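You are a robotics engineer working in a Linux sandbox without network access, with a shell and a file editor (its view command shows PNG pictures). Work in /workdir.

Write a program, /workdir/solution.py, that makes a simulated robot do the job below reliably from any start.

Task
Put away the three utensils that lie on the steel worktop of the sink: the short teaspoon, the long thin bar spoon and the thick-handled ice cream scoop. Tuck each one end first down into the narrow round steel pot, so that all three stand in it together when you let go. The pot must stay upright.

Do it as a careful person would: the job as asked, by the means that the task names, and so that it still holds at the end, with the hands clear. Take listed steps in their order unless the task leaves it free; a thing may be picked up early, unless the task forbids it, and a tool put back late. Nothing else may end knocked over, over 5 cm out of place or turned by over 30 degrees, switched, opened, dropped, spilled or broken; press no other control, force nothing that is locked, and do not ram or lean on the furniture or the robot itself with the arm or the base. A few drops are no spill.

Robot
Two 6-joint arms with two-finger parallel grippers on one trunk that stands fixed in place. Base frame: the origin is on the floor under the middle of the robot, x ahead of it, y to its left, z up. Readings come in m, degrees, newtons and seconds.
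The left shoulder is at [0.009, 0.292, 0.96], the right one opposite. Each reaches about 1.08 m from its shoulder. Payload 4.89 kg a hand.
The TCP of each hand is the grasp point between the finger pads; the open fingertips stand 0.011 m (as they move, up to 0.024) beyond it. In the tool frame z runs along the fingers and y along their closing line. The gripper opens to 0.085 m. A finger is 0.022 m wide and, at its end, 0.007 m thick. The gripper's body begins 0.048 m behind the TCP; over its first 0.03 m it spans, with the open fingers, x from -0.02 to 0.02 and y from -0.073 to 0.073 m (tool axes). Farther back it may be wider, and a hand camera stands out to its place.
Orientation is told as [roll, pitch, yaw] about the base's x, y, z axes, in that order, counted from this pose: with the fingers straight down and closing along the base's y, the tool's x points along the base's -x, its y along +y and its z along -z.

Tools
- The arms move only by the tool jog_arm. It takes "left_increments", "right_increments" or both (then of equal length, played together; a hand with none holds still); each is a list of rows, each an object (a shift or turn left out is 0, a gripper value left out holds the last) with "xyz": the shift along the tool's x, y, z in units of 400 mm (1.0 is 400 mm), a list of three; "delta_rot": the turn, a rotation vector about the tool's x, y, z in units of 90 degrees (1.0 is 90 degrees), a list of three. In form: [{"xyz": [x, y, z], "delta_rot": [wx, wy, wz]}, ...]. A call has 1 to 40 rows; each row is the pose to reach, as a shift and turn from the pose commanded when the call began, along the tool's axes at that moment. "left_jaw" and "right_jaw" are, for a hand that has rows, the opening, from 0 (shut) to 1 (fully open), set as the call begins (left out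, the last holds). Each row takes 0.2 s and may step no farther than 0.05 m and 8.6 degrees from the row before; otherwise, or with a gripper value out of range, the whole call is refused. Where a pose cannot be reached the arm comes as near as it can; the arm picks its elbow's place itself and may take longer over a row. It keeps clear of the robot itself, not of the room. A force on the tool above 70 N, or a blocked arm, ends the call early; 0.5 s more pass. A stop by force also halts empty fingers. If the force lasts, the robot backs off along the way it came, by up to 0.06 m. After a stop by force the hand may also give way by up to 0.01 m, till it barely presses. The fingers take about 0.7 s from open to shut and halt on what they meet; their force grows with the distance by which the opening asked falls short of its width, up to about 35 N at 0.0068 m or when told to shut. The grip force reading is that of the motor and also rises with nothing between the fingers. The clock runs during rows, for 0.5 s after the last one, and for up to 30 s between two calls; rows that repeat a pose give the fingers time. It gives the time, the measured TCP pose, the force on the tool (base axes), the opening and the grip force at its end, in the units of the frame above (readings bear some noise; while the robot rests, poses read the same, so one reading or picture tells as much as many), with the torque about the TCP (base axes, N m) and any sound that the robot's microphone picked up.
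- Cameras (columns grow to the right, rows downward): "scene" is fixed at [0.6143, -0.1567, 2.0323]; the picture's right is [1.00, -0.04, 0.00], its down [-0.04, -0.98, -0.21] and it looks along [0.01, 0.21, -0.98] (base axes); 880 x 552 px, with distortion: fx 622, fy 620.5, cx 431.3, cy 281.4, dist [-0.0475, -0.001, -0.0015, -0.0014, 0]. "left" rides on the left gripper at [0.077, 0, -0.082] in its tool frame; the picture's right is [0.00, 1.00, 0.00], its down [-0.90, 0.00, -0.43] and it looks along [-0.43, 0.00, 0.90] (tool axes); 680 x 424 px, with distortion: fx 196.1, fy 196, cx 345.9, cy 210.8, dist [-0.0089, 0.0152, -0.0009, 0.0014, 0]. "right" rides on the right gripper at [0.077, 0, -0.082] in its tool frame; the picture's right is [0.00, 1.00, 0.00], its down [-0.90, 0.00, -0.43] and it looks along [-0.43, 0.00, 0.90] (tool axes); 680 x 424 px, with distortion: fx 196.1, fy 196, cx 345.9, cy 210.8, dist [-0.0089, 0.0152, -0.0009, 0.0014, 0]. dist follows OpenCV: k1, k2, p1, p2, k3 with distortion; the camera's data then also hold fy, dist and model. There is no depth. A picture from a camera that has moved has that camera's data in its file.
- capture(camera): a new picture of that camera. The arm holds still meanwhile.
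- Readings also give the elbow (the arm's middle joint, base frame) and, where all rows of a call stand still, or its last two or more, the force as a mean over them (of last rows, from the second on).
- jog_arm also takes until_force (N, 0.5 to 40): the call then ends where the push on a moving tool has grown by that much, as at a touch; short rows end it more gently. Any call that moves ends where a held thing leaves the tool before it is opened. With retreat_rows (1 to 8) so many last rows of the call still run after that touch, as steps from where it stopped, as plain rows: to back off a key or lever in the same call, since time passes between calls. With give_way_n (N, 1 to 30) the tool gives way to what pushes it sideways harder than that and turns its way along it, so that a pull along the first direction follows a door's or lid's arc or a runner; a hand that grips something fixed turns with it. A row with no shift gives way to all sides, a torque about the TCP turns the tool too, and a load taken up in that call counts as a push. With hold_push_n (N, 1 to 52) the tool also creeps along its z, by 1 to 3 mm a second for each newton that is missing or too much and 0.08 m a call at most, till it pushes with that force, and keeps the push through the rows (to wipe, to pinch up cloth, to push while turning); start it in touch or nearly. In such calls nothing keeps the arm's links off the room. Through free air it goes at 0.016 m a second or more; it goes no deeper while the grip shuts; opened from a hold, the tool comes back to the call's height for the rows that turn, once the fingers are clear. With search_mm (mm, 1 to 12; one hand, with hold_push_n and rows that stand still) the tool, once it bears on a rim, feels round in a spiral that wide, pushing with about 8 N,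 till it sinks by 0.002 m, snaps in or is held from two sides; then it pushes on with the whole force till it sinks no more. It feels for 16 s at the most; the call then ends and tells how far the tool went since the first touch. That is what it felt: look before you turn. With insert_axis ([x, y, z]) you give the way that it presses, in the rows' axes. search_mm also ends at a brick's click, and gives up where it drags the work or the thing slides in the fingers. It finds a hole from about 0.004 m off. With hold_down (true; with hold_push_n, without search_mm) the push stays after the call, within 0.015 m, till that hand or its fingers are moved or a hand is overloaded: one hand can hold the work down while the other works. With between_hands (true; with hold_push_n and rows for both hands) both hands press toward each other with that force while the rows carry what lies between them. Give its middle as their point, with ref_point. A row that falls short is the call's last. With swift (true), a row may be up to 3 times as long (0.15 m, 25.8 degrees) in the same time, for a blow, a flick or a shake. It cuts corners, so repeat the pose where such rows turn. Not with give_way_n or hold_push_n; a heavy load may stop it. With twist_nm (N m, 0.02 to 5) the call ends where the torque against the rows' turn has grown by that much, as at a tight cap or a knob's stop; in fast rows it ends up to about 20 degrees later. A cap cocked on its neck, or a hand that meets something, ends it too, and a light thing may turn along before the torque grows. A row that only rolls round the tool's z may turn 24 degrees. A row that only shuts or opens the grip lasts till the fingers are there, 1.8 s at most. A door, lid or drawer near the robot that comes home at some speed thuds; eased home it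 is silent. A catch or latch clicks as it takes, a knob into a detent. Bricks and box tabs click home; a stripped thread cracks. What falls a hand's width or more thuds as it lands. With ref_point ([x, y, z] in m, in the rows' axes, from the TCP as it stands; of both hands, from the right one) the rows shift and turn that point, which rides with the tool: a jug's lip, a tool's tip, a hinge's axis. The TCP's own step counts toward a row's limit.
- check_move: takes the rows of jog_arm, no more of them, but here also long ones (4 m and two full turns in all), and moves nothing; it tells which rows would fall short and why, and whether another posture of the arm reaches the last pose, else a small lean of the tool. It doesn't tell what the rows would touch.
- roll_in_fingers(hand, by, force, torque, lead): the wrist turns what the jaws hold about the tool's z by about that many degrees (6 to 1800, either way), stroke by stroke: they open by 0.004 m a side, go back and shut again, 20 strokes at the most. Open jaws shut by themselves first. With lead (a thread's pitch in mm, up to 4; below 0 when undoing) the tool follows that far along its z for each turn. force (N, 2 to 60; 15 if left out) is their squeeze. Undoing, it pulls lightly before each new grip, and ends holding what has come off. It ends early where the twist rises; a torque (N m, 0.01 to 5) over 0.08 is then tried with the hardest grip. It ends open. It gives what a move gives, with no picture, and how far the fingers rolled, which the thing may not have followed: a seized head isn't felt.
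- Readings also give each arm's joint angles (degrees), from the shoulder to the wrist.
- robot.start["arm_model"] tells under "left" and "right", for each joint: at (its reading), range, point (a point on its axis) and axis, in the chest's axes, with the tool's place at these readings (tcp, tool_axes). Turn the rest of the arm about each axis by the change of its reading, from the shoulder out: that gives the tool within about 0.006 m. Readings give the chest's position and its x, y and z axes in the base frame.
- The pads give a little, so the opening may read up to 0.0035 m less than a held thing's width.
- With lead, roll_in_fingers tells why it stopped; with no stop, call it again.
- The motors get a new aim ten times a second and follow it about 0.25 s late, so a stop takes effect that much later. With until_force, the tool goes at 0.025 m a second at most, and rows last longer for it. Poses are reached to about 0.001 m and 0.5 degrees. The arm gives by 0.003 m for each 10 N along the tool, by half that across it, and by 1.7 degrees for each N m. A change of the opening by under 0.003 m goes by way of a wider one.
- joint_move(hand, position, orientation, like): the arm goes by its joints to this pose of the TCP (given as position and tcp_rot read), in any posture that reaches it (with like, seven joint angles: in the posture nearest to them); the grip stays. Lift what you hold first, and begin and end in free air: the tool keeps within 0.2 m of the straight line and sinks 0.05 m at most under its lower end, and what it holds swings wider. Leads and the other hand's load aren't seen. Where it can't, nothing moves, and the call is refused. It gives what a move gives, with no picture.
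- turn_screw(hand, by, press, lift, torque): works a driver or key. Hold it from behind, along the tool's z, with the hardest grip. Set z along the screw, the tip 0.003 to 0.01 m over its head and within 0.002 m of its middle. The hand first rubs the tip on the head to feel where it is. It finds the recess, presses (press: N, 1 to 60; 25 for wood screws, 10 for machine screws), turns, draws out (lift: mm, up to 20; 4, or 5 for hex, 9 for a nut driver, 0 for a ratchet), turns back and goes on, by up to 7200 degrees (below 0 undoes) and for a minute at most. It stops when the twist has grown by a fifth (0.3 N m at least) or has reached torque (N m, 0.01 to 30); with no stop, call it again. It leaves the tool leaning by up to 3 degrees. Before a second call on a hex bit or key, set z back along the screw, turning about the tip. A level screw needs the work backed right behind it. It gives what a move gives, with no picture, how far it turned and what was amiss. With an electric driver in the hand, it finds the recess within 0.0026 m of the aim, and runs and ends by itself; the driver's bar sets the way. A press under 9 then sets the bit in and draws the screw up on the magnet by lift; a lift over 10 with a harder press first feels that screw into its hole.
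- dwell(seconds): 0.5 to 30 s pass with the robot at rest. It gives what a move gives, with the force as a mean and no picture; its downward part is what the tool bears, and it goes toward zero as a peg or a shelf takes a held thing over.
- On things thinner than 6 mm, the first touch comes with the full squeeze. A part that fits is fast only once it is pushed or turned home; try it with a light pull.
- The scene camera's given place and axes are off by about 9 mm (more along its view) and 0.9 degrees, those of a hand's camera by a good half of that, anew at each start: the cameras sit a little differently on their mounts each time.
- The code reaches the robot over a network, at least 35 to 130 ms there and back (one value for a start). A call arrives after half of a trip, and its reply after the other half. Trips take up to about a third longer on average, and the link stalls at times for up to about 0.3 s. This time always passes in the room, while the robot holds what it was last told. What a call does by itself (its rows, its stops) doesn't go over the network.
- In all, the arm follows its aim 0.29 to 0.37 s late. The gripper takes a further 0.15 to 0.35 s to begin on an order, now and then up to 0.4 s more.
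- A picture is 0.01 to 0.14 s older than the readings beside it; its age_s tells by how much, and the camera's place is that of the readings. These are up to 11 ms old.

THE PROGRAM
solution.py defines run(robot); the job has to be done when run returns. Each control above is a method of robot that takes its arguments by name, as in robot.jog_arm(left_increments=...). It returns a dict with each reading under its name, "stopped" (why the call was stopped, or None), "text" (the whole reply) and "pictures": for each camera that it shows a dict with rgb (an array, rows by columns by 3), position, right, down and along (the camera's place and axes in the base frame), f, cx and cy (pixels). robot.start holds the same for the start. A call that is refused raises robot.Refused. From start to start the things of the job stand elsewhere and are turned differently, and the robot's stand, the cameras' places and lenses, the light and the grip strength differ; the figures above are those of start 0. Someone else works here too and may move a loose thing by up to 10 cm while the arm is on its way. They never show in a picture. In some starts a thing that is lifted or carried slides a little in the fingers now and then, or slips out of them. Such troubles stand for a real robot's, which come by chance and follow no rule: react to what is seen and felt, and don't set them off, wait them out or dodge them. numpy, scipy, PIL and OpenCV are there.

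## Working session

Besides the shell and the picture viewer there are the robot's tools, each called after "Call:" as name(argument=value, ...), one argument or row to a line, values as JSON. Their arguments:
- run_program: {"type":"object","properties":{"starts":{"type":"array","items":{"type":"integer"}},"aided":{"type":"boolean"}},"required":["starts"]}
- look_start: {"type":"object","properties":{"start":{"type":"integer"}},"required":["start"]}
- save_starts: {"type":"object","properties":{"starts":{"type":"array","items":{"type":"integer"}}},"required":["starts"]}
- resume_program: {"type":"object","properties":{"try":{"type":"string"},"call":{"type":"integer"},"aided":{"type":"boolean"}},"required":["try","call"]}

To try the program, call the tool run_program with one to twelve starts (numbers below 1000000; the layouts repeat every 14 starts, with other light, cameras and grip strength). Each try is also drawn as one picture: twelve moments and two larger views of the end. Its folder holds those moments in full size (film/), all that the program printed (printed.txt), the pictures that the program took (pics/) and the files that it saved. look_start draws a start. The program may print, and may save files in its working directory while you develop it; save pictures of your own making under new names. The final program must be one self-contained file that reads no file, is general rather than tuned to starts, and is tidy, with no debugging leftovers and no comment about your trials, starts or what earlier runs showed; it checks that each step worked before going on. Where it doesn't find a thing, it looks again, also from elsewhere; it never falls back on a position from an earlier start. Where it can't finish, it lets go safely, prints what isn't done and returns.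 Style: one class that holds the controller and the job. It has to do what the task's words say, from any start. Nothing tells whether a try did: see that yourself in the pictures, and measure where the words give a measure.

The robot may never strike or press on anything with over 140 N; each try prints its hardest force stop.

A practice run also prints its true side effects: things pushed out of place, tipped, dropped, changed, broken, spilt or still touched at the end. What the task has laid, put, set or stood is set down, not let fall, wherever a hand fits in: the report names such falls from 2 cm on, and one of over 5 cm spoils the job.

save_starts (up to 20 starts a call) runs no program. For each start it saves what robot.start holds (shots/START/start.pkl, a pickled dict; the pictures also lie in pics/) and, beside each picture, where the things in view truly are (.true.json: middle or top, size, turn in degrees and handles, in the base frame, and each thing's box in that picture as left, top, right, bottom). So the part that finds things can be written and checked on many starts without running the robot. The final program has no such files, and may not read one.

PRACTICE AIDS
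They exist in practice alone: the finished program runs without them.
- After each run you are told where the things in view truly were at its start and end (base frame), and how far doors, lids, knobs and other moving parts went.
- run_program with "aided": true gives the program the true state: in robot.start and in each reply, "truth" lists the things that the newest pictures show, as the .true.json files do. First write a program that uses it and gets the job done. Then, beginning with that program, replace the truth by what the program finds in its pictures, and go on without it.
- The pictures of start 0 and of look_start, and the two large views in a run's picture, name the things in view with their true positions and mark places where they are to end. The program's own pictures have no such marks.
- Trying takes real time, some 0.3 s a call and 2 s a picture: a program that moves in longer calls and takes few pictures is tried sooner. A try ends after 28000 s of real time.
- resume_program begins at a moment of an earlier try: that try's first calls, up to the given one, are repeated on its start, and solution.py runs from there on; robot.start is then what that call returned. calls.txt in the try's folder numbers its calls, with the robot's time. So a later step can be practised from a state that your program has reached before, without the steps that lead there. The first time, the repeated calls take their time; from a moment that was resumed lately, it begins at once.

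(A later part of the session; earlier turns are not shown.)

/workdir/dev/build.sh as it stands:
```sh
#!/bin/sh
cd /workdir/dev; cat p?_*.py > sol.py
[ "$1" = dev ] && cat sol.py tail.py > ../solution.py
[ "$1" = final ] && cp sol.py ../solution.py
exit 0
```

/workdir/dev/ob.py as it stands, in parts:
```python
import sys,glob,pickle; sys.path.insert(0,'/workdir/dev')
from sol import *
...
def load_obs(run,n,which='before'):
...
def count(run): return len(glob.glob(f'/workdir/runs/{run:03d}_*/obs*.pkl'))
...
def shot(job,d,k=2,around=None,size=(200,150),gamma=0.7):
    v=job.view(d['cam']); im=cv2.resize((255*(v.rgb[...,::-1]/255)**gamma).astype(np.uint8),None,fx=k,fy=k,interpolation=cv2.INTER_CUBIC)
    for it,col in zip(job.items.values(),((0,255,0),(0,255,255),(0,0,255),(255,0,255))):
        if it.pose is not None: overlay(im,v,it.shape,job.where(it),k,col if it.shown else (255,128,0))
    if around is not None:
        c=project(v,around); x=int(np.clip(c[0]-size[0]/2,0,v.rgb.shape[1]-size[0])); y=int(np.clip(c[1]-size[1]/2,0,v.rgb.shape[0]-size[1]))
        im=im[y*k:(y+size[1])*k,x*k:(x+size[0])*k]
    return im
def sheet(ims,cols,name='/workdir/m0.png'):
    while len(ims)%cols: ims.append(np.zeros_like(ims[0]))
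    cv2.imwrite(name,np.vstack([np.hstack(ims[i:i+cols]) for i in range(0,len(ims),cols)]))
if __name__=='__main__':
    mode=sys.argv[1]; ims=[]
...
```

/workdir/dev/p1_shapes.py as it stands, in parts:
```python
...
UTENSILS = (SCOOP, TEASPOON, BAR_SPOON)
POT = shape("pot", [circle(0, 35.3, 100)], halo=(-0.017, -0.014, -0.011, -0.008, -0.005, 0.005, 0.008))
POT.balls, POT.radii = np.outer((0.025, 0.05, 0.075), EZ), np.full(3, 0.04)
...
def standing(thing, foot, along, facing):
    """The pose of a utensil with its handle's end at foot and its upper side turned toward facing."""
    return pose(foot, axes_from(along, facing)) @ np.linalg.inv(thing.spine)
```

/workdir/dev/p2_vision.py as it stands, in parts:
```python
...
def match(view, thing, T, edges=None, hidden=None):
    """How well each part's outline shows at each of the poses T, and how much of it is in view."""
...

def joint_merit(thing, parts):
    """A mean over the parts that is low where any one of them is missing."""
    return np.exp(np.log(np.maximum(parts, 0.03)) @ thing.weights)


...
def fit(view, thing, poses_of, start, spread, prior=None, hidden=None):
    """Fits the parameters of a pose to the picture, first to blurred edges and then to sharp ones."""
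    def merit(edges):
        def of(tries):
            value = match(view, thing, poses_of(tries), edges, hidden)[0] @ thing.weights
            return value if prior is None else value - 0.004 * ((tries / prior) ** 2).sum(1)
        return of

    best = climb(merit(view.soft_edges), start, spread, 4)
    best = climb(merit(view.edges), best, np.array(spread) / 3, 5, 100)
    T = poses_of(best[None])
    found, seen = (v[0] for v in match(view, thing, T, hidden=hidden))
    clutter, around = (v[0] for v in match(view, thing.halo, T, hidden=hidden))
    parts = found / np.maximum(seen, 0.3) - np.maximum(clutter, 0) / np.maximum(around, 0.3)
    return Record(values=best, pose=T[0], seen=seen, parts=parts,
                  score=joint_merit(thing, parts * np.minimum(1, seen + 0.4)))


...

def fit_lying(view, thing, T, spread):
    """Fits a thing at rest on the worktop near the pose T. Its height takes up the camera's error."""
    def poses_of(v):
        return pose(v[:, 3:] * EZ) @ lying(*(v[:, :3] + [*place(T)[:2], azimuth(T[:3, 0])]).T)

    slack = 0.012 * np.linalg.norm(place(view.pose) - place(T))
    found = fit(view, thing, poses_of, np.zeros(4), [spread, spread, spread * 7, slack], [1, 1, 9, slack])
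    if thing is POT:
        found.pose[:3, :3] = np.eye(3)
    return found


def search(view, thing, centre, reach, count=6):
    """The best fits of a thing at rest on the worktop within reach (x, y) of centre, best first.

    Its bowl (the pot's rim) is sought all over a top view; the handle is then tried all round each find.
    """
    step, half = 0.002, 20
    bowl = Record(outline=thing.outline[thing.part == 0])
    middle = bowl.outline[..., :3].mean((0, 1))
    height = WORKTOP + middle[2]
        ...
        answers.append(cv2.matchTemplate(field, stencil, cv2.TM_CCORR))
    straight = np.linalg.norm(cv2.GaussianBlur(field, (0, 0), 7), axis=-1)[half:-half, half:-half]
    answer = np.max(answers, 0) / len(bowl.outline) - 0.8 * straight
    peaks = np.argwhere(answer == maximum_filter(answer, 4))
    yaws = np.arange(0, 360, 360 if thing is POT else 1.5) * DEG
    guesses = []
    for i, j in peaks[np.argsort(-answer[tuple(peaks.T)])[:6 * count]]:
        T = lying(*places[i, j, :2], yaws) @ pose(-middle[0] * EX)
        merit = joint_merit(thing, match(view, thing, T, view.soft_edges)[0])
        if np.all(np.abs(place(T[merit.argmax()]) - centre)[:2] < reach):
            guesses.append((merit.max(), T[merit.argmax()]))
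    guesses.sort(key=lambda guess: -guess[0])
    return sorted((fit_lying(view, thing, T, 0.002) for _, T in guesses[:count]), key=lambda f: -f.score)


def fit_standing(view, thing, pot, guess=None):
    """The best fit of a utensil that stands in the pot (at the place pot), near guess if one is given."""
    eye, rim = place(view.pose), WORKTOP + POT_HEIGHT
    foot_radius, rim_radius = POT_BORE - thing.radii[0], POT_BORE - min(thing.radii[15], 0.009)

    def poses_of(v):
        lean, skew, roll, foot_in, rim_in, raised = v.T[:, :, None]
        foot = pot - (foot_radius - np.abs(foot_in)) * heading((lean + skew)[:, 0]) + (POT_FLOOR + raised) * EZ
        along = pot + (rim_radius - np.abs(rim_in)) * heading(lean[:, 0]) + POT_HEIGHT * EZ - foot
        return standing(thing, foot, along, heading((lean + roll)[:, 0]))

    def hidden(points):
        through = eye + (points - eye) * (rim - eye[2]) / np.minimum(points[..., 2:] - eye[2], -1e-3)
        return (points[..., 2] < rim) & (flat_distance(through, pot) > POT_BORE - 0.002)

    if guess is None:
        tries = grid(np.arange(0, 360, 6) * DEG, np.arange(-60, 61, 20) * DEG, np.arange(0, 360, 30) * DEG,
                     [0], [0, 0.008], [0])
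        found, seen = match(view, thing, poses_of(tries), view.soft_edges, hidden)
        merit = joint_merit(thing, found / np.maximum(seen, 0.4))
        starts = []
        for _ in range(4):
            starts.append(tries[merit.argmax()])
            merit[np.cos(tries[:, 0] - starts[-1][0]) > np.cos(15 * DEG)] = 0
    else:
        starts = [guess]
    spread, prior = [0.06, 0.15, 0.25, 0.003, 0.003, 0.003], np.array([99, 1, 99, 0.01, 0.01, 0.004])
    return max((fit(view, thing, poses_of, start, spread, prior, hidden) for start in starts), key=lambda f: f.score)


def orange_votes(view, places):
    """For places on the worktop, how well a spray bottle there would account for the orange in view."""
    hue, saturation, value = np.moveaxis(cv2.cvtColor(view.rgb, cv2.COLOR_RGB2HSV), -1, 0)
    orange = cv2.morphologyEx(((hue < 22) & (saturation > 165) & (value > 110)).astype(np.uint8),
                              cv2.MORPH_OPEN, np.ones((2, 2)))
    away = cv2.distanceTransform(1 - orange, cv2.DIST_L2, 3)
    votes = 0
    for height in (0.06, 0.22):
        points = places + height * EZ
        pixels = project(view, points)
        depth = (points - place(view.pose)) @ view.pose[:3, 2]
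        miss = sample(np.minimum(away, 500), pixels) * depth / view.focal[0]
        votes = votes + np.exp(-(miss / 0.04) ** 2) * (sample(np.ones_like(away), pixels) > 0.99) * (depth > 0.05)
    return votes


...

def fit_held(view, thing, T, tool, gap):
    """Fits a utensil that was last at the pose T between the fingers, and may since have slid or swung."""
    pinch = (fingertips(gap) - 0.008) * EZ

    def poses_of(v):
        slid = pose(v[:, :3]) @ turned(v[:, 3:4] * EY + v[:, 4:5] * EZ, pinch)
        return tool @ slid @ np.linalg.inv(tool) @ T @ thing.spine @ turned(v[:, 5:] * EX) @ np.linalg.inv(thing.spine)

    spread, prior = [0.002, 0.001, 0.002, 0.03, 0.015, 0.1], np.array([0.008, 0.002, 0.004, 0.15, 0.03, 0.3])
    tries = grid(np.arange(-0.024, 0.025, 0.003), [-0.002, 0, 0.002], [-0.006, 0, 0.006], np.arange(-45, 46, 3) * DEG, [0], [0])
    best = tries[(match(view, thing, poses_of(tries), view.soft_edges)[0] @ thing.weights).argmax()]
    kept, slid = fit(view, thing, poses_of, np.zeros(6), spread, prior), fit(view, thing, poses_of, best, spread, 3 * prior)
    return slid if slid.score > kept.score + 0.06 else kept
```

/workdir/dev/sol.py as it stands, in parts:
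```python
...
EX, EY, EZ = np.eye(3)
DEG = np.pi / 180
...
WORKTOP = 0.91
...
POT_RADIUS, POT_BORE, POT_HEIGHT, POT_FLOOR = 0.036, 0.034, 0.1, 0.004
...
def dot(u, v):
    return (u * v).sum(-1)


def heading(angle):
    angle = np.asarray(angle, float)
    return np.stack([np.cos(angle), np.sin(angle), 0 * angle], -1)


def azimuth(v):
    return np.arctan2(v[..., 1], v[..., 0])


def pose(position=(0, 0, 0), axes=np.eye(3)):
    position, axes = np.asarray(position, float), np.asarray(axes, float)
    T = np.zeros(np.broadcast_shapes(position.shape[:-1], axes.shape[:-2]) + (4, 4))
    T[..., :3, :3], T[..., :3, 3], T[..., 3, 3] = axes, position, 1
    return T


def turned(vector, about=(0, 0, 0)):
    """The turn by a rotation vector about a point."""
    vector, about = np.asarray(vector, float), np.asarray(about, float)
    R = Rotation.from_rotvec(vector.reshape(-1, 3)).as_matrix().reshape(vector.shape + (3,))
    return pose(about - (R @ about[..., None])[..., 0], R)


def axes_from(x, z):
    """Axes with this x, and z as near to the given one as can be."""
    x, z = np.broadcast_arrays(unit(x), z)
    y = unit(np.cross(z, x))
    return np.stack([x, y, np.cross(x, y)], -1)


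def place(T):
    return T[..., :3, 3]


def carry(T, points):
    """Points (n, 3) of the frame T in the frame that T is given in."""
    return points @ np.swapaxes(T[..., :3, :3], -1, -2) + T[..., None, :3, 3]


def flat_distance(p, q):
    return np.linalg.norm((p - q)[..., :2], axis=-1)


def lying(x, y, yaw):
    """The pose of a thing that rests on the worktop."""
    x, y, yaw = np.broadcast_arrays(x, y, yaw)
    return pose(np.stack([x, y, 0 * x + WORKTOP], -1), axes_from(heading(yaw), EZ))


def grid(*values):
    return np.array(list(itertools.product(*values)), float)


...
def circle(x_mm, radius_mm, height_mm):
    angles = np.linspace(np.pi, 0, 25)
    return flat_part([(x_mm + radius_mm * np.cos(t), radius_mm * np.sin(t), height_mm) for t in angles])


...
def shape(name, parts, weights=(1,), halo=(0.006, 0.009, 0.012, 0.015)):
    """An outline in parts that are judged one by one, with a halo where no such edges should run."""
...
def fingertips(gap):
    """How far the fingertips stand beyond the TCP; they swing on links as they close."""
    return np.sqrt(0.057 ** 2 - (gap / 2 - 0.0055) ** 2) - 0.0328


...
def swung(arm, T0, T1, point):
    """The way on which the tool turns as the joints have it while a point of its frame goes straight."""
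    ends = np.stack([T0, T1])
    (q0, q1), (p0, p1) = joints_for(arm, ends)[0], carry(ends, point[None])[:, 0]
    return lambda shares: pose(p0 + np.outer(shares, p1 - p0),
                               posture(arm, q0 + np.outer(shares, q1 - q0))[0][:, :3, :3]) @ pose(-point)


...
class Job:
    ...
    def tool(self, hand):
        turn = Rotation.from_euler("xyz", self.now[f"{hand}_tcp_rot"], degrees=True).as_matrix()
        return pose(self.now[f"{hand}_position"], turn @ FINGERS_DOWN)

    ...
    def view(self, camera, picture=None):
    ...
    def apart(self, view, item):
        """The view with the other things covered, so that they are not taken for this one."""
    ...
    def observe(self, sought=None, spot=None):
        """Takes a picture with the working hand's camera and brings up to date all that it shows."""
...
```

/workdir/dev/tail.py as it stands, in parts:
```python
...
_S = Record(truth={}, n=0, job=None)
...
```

View /workdir/m0.png

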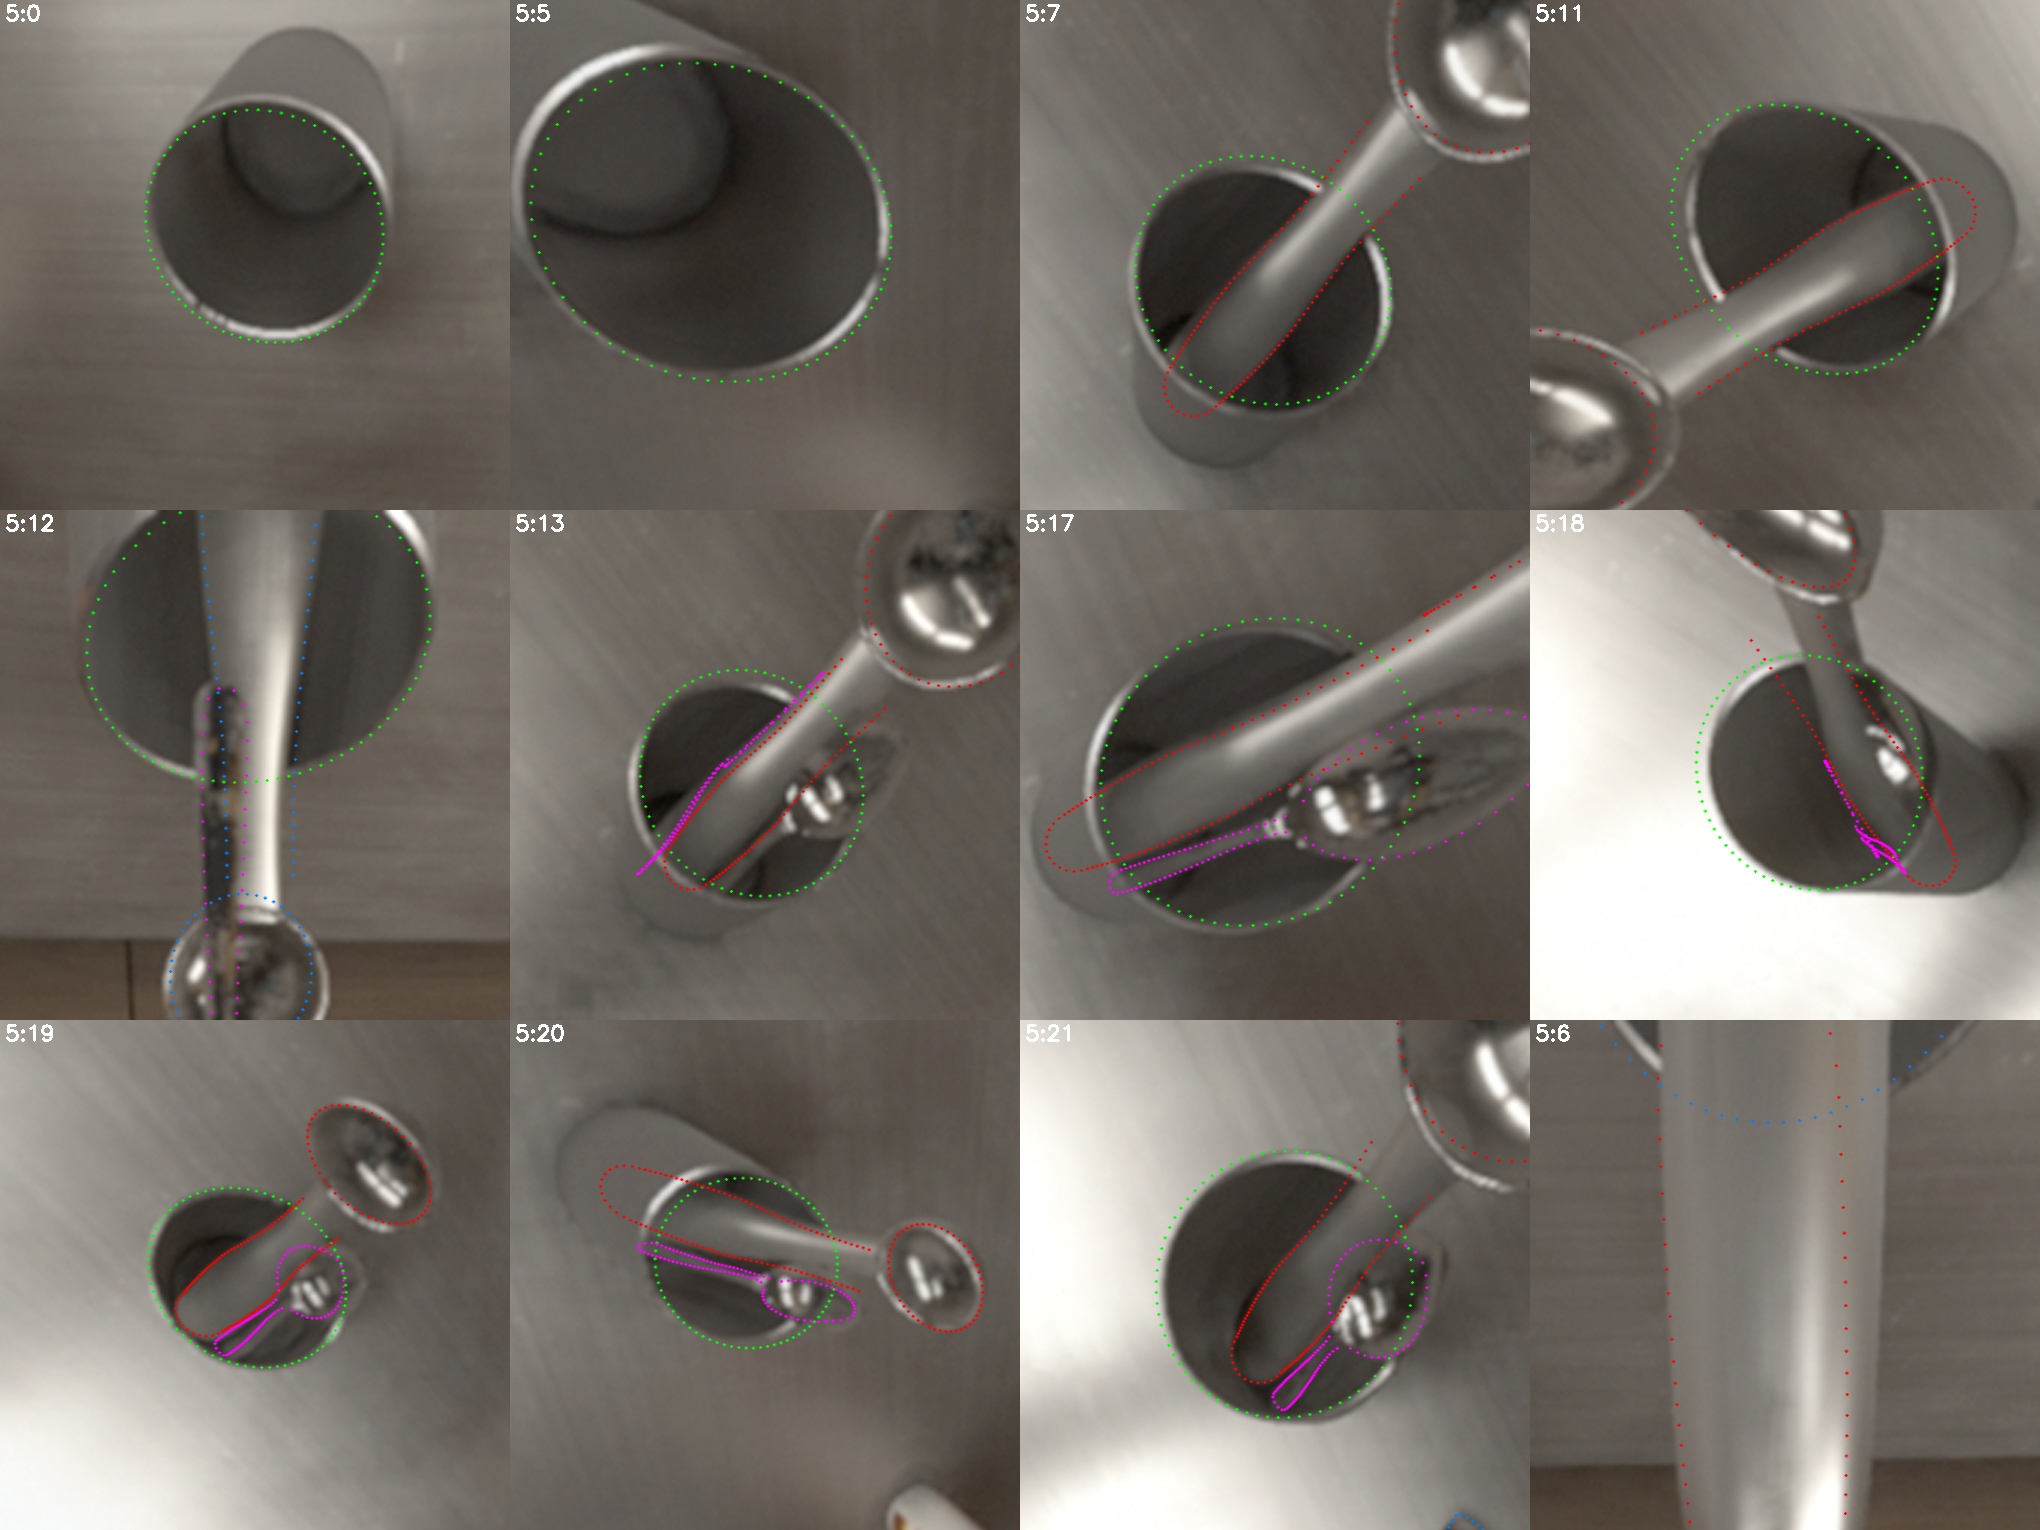

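```bash
cd /workdir; cat > dev/t11.py <<'E'
from ob import *
radii=np.arange(31,39.1,0.5); tot=[]
RING=shape('p',[np.concatenate([circle(0,33.8,100),circle(0,36,100)])])
for n in (0,5,7,11,12,13,17,18,19,20,21):
    job,d=load_obs(5,n,'after'); v=job.apart(job.view(d['cam']),job.pot); c=np.r_[d['truth']['pot']['centre'][:2],WORKTOP]
    f=fit(v,RING,lambda x:lying(c[0]+x[:,0],c[1]+x[:,1],0),[0,0],[0.002,0.002])
    row=[match(v,shape('p',[circle(0,r,100)]),f.pose[None])[0].item() for r in radii]; tot.append(row)
    print(n,d['cam'],f.values*1000,place(v.pose)-c-0.1*EZ,np.array(row))
print(radii); print(np.mean(tot,0))
E
python dev/t11.py
```

```text
0 left [ 2.18 -0.07] [-0.07  0.03  0.16] [0.13 0.24 0.43 0.68 0.93 1.07 1.05 0.8  0.5  0.43 0.52 0.57 0.48 0.37 0.27 0.18 0.12]
5 right [-0.71  0.33] [-0.05  0.05  0.15] [0.02 0.09 0.2  0.36 0.59 0.88 1.05 0.8  0.37 0.42 0.6  0.51 0.37 0.26 0.15 0.08 0.06]
7 right [-0.14 -0.4 ] [-0.07 -0.04  0.15] [0.07 0.15 0.33 0.58 0.8  0.88 0.81 0.57 0.35 0.32 0.42 0.44 0.36 0.24 0.14 0.08 0.07]
11 left [0.41 1.93] [-0.09  0.02  0.17] [0.06 0.16 0.35 0.6  0.81 0.88 0.79 0.54 0.33 0.32 0.39 0.38 0.29 0.17 0.08 0.04 0.04]
12 left [3.55 0.85] [-0.11 -0.03  0.1 ] [0.09 0.06 0.06 0.08 0.21 0.41 0.53 0.54 0.49 0.49 0.46 0.36 0.27 0.25 0.22 0.17 0.14]
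13 left [-1.2 -2.2] [-0.08 -0.02  0.17] [0.12 0.24 0.38 0.54 0.64 0.63 0.53 0.37 0.22 0.2  0.25 0.24 0.18 0.11 0.05 0.03 0.02]
17 right [-0.91 -1.07] [-0.07  0.    0.15] [ 0.05  0.06  0.16  0.35  0.57  0.69  0.63  0.39  0.18  0.27  0.41  0.4   0.26  0.09  0.01 -0.    0.  ]
18 right [0.64 1.37] [ 0.02 -0.12  0.18] [0.07 0.1  0.16 0.24 0.34 0.47 0.59 0.65 0.65 0.63 0.61 0.54 0.44 0.31 0.19 0.1  0.06]
19 right [0.81 1.52] [-0.03 -0.01  0.29] [0.15 0.2  0.28 0.37 0.47 0.57 0.65 0.71 0.73 0.69 0.6  0.48 0.35 0.24 0.16 0.09 0.04]
20 right [-0.96  2.03] [-0.1   0.1   0.26] [0.16 0.27 0.38 0.48 0.55 0.57 0.53 0.45 0.38 0.31 0.3  0.25 0.21 0.15 0.1  0.05 0.04]
21 right [-0.07 -0.46] [-0.   -0.04  0.16] [0.01 0.03 0.11 0.28 0.47 0.64 0.74 0.71 0.64 0.6  0.54 0.42 0.29 0.19 0.12 0.06 0.02]
[31.  31.5 32.  32.5 33.  33.5 34.  34.5 35.  35.5 36.  36.5 37.  37.5 38.  38.5 39. ]
[0.08 0.15 0.26 0.42 0.58 0.7  0.72 0.59 0.44 0.43 0.46 0.42 0.32 0.22 0.13 0.08 0.05]
```

```bash
cd /workdir/dev; python - <<'E'
s=open('p1_shapes.py').read()
s=s.replace('''POT = shape("pot", [circle(0, 35.3, 100)], halo=(-0.017, -0.014, -0.011, -0.008, -0.005, 0.005, 0.008))''',
'''POT = shape("pot", [np.concatenate([circle(0, radius, 100) for radius in (33.7, 33.7, 36.1)])],
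            halo=(-0.015, -0.012, -0.009, -0.006, 0.006, 0.009))''')
open('p1_shapes.py','w').write(s)
s=open('p2_vision.py').read()
s=s.replace('''def joint_merit(thing, parts):
    """A mean over the parts that is low where any one of them is missing."""
    return np.exp(np.log(np.maximum(parts, 0.03)) @ thing.weights)
''','''def joint_merit(thing, found, seen):
    """A mean over the parts in view that is low where any one of them is missing, or little is in view."""
    weights = thing.weights * np.minimum(seen + 1e-6, 0.5) / 0.5
    mean = np.exp(dot(np.log(np.maximum(found / np.maximum(seen, 0.15), 0.03)), weights) / weights.sum(-1))
    return mean * np.minimum(1, 0.3 + 1.6 * seen @ thing.weights)
''')
s=s.replace('''    parts = found / np.maximum(seen, 0.3) - np.maximum(clutter, 0) / np.maximum(around, 0.3)
    return Record(values=best, pose=T[0], seen=seen, parts=parts,
                  score=joint_merit(thing, parts * np.minimum(1, seen + 0.4)))
''','''    found = found - seen * np.maximum(clutter, 0) / np.maximum(around, 0.3)
    return Record(values=best, pose=T[0], score=joint_merit(thing, found, seen))
''')
s=s.replace("merit = joint_merit(thing, match(view, thing, T, view.soft_edges)[0])","merit = joint_merit(thing, *match(view, thing, T, view.soft_edges))")
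a=s.index("def fit_lying"); b=s.index("def search")
s=s[:a]+'''def fit_lying(view, thing, T, spread):
    """Fits a thing at rest on the worktop near the pose T; it may seem a little nearer or farther than it is."""
    sight = carry(T, thing.outline[:, 0, :3]).mean(0) - place(view.pose)

    def poses_of(v):
        return pose(v[:, 3:] * sight) @ lying(*(v[:, :3] + [*place(T)[:2], azimuth(T[:3, 0])]).T)

    found = fit(view, thing, poses_of, np.zeros(4), [spread, spread, spread * 7, 0.01], [1, 1, 9, 0.008])
    found.pose = pose(place(poses_of(found.values[None] * [1, 1, 1, 0])[0]), np.eye(3) if thing is POT else found.pose[:3, :3])
    return found


'''+s[b:]
a=s.index("def fit_standing"); b=s.index("def orange_votes")
s=s[:a]+'''def fit_standing(view, thing, pot):
    """The best fit of a utensil that leans in the pot, which stands at the place pot."""
    eye, rim = place(view.pose), WORKTOP + POT_HEIGHT
    foot_radius, stem_radius = POT_BORE - thing.radii[0], POT_BORE - min(thing.radii[14], 0.008)

    def poses_of(v):
        lean, skew, roll, foot_in, stem_in, raised = v.T[:, :, None]
        foot = (pot - (foot_radius - foot_in) * heading((lean + skew)[:, 0])
                + (POT_FLOOR + thing.radii[0] + raised) * EZ)
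        stem = pot + (stem_radius - stem_in) * heading(lean[:, 0]) + POT_HEIGHT * EZ
        return standing(thing, foot, stem - foot, -heading((lean + roll)[:, 0]))

    def hidden(points):
        through = eye + (points - eye) * (rim - eye[2]) / np.minimum(points[..., 2:] - eye[2], -1e-3)
        return (points[..., 2] < rim) & (flat_distance(through, pot) > POT_BORE - 0.003)

    tries = grid(np.arange(0, 360, 5) * DEG, np.arange(-90, 91, 15) * DEG, np.arange(0, 360, 30) * DEG, [0], [0], [0])
    merit, starts = joint_merit(thing, *match(view, thing, poses_of(tries), view.soft_edges, hidden)), []
    for _ in range(5):
        starts.append(tries[merit.argmax()])
        merit[(np.cos(tries[:, :2] - starts[-1][:2]) > np.cos([12 * DEG, 40 * DEG])).all(1)] = 0
    spread, prior = [0.06, 0.15, 0.25, 0.002, 0.002, 0.002], np.array([99, 1, 99, 0.003, 0.003, 0.003])
    return max((fit(view, thing, poses_of, start, spread, prior, hidden) for start in starts), key=lambda f: f.score)


'''+s[b:]
a=s.index("def fit_held")
s=s[:a]+'''def fit_held(view, thing, T, tool, gap):
    """Fits a utensil that was last at the pose T between the fingers, and may since have slid or swung."""
    pinch = (fingertips(gap) - 0.008) * EZ

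    def poses_of(v):
        slid = pose(v[:, :3]) @ turned(v[:, 3:4] * EY + v[:, 4:5] * EZ, pinch)
        return tool @ slid @ np.linalg.inv(tool) @ T @ thing.spine @ turned(v[:, 5:] * EX) @ np.linalg.inv(thing.spine)

    kept = fit(view, thing, poses_of, np.zeros(6), [0.001, 0.0005, 0.0005, 0.008, 0.005, 0.05],
               np.array([0.001, 0.0005, 0.0005, 0.005, 0.005, 0.1]))
    tries = grid(np.arange(-0.024, 0.025, 0.003), [-0.001, 0.001], [-0.006, 0, 0.006], np.arange(-45, 46, 3) * DEG, [0], [0])
    best = tries[(match(view, thing, poses_of(tries), view.soft_edges)[0] @ thing.weights).argmax()]
    slid = fit(view, thing, poses_of, best, [0.002, 0.0005, 0.002, 0.03, 0.005, 0.1],
               np.array([0.02, 0.0005, 0.003, 0.4, 0.005, 0.3]))
    return slid if slid.score > kept.score + 0.08 else kept


'''
open('p2_vision.py','w').write(s)
E
./build.sh dev; cd ..; cat > dev/re.py <<'E'
# replays logged observations with the present code
import sys; sys.path[:0]=['/workdir/dev','/workdir']
import ob, solution as S, numpy as np, os, time
ob.Job=S.Job; ob.SH={t.name:t for t in (S.POT,)+S.UTENSILS}; ob.UTENSILS=S.UTENSILS
os.chdir('/tmp')
def replay(run,n):
    job,d=ob.load_obs(run,n); job.robot.calls=0
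    S._S.truth=d['truth']; S._S.pic=dict(rgb=np.zeros((2,2,3),np.uint8)); S._S.cam=d['cam']; S._S.n=n
    job.observe(*((job.items[d['sought']],d['spot']) if d['sought'] else ()))
    return job,d
if __name__=='__main__':
    mode=sys.argv[1]; ims=[]
    for a in sys.argv[2:]:
        run,n=(a+':').split(':')[:2]
        for n in (range(ob.count(int(run))) if not n else [int(n)]):
            job,d=replay(int(run),n)
            if mode=='pot': im=ob.shot(job,d,3,S.place(job.pot.pose)+0.12*S.EZ,(170,170))
            elif mode=='hand': im=ob.shot(job,d,2,S.place(job.tool(job.hand))+job.tool(job.hand)[:3,0]*0.03,(240,340))
            elif mode=='full': im=S.cv2.resize(ob.shot(job,d,2),None,fx=0.65,fy=0.65,interpolation=S.cv2.INTER_AREA)
            else: continue
            im=im.copy(); S.cv2.putText(im,f'{run}:{n}',(5,20),0,0.7,(255,255,255),2); ims.append(im)
    if ims: ob.sheet(ims,min(len(ims),2 if mode=='full' else 4))
E
mv dev/re.py dev/replay.py; time python dev/replay.py none 5 | cut -c1-290
```

```text
  obs000 [0] t=12.1 left pot:l* d[2, 0, 0] e3 | bar:l e35 | scoop:l e35 | teaspoon:l* d[4, -1, 0] yaw-1 el0/0 e4  p0.86 i0.26 t0.61
  obs001 [0] t=19.0 left pot:l e4 | bar:l e35 | scoop:l* d[2, 3, 0] yaw-1 el-0/0 e3 | teaspoon:l e4  i0.62
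  obs002 [0] t=33.8 right pot:l e4 | bar:l e35 | scoop:l* d[0, 0, 0] yaw-0 el-0/0 e2 | teaspoon:l e4  i0.62
  obs003 [0] t=35.9 right pot:l e4 | bar:l e35 | scoop:l* d[2, 1, 0] yaw-0 el-0/0 e2 | teaspoon:l e4  i0.71
  obs004 [0] t=46.0 right pot:l e4 | bar:l e35 | scoop:h* d[1, -2, -5] yaw-1 el1/0 | teaspoon:l e4  Hi0.84[-2, 5, -1]
  obs005 [0] t=52.9 right pot:l* d[-1, 0, 0] e3 | bar:l* d[9, 3, -1] yaw-4 el-0/1 e5 | scoop:h* d[5, -4, -1] yaw-2 el17/52 | teaspoon:l e4  Hi0.58[-1, 0, 0] p0.86 b0.64
  obs006 [0] t=59.9 right pot:l e3 | bar:l e35 | scoop:h* d[9, 0, -1] yaw+2 el66/62 | teaspoon:l e4  Hi0.78[0, 0, 0]
  obs007 [0] t=84.6 right pot:l* d[0, 0, 0] e3 | bar:l* d[0, 1, -1] yaw-0 el-0/1 e4 | scoop:s* d[-4, 0, 0] yaw-3 el63/59 | teaspoon:l* d[2, 2, 0] yaw+1 el0/0 e5  p0.82 b0.64 t0.62 Si0.79
  obs008 [0] t=100.1 left pot:l e3 | bar:l e4 | scoop:s | teaspoon:l* d[2, 2, 0] yaw-0 el0/0 e2  t0.64
  obs009 [0] t=102.1 left pot:l e3 | bar:l e4 | scoop:s | teaspoon:l* d[1, 1, 0] yaw-1 el0/0 e2  t0.68
  obs010 [0] t=112.2 left pot:l e3 | bar:l e4 | scoop:s | teaspoon:h* d[2, 4, -1] yaw-0 el-5/1  Ht0.77[-4, 4, 5]
  obs011 [0] t=115.8 left pot:l* d[0, 2, 0] e4 | bar:l e4 | scoop:s* d[-2, 2, 0] yaw-0 el62/59 | teaspoon:h* d[2, 4, -1] yaw-0 el7/12  Ht0.90[0, 0, 0] p0.80 Si0.84
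  obs012 [0] t=123.2 left pot:l* d[4, 1, 0] e3 | bar:l e4 | scoop:s | teaspoon:h* d[4, 1, 4] yaw+0 el71/76  Ht0.46[-1, 0, 0] p0.68
  obs013 [0] t=147.0 left pot:l* d[-2, -2, 0] e3 | bar:l e4 | scoop:s* d[-5, -2, -3] yaw-2 el61/59 | teaspoon:s* d[-1, -3, 0] yaw+0 el62/63  p0.83 Si0.70 St0.64
  obs014 [0] t=161.7 right pot:l e4 | bar:l* d[2, -3, -1] yaw-0 el-0/1 e3 | scoop:s | teaspoon:s  b0.74
  obs015 [0] t=163.8 right pot:l e4 | bar:l* d[2, -2, -1] yaw-1 el-0/1 e3 | scoop:s | teaspoon:s  b0.72
  obs016 [0] t=173.5 right pot:l e4 | bar:h* d[1, -2, 0] yaw-0 el0/1 | scoop:s | teaspoon:s  Hb0.45[0, 0, 0]
  obs017 [0] t=186.0 right pot:l* d[-1, -1, 0] e3 | bar:h* d[0, 2, 0] yaw-1 el19/21 | scoop:s* d[-4, -1, -2] yaw-3 el60/59 | teaspoon:s* d[0, -1, 0] yaw-2 el60/63  Hb0.53[-1, 0, 0] p0.77 Si0.70 St0.71
  obs018 [0] t=190.8 right pot:l* d[-1, 2, 0] e4 | bar:h | scoop:s* d[-4, -4, -1] yaw+6 el63/59 | teaspoon:s* d[-2, 33, -4] yaw-14 el57/63  Hb0.41[0, 0, 0] p0.83 Si0.63 St0.76
  obs019 [0] t=195.7 right pot:l* d[0, 2, 0] e5 | bar:h | scoop:s* d[-3, 8, 3] yaw-26 el70/59 | teaspoon:s* d[-2, 5, -2] yaw-8 el59/63  Hb0.13[-1, 0, 0] p0.63 Si0.51 St0.56
  obs020 [0] t=200.7 right pot:l* d[-2, 2, 0] e5 | bar:h* d[0, 1, -1] yaw-0 el-12/48 | scoop:s* d[-5, 0, -2] yaw-11 el63/59 | teaspoon:s* d[1, 38, 1] yaw+5 el64/63  Hb0.53[-1, 0, 0] p0.73 Si0.68 St0.57
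  obs021 [0] t=219.3 right pot:l* d[0, 0, 0] e3 | bar:l* d[1, 5, -1] yaw-0 el0/0 e5 | scoop:s* d[-6, 1, -6] yaw-2 el62/59 | teaspoon:s* d[-2, 0, -3] yaw+5 el62/63  p0.84 b0.49 Si0.61 St0.60
  obs022 [0] t=234.2 right pot:l e3 | bar:l* d[2, 1, -1] yaw-0 el0/0 e2 | scoop:s | teaspoon:s  b0.61
  obs023 [0] t=237.2 right pot:l e3 | bar:l* d[3, 2, -1] yaw-0 el0/0 e2 | scoop:s | teaspoon:s  b0.51
  obs024 [0] t=250.1 right pot:l* d[-1, 1, 0] e3 | bar:l* d[2, 5, -1] yaw-0 el0/0 e3 | scoop:s | teaspoon:s  p0.45 b0.63
  obs025 [0] t=259.1 right pot:l e3 | bar:l* d[3, 3, -1] yaw-0 el0/0 e2 | scoop:s | teaspoon:s  b0.64
  obs026 [0] t=262.2 right pot:l e3 | bar:l* d[-2, 4, -1] yaw-2 el0/0 e2 | scoop:s | teaspoon:s  b0.46
  obs027 [0] t=273.8 right pot:l e3 | bar:l* d[-1, -1, -1] yaw-1 el0/0 e4 | scoop:s | teaspoon:s  b0.52
  obs028 [0] t=281.4 right pot:l e3 | bar:l* d[2, 1, -1] yaw-0 el0/0 e2 | scoop:s | teaspoon:s  b0.64
  obs029 [0] t=284.4 right pot:l e3 | bar:l* d[-2, 3, -1] yaw-2 el0/0 e2 | scoop:s | teaspoon:s  b0.47
  obs030 [0] t=296.0 right pot:l e3 | bar:l* d[-2, -4, -1] yaw-1 el0/0 e4 | scoop:s | teaspoon:s  b0.50
  obs031 [0] t=303.6 right pot:l e3 | bar:l* d[2, 0, -1] yaw-0 el0/0 e2 | scoop:s | teaspoon:s  b0.62
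  obs032 [0] t=306.6 right pot:l e3 | bar:l* d[-2, 4, -1] yaw-2 el0/0 e2 | scoop:s | teaspoon:s  b0.46
  obs033 [0] t=318.0 right pot:l e3 | bar:l* d[-1, -3, -1] yaw-1 el0/0 e4 | scoop:s | teaspoon:s  b0.53
real	0m28.942s
user	0m28.488s
sys	0m2.755s
```

```bash
cd /workdir; cat > dev/t12.py <<'E'
from ob import *
H={'teaspoon':.007,'ice cream scoop':.013,'bar spoon':.0035}
def true_pose(th): return pose(np.array(th['centre'])-H[th['name']]*EZ,axes_from(heading(th['yaw']*DEG),EZ))
if __name__=='__main__':
  ims=[]
  for n,name in ((3,'ice cream scoop'),(4,'ice cream scoop'),(9,'teaspoon'),(10,'teaspoon'),(15,'bar spoon'),(16,'bar spoon')):
    job,d=load_obs(5,n,'after'); it=job.items[name]; it.state='lying'; it.pose=true_pose(d['truth'][name]); it.shown=True
    im=shot(job,d,3,gamma=0.6); ims.append(im[:1080,870:1210])
  sheet(ims,6)
E
python dev/t12.py
```

```text
(no output)
```

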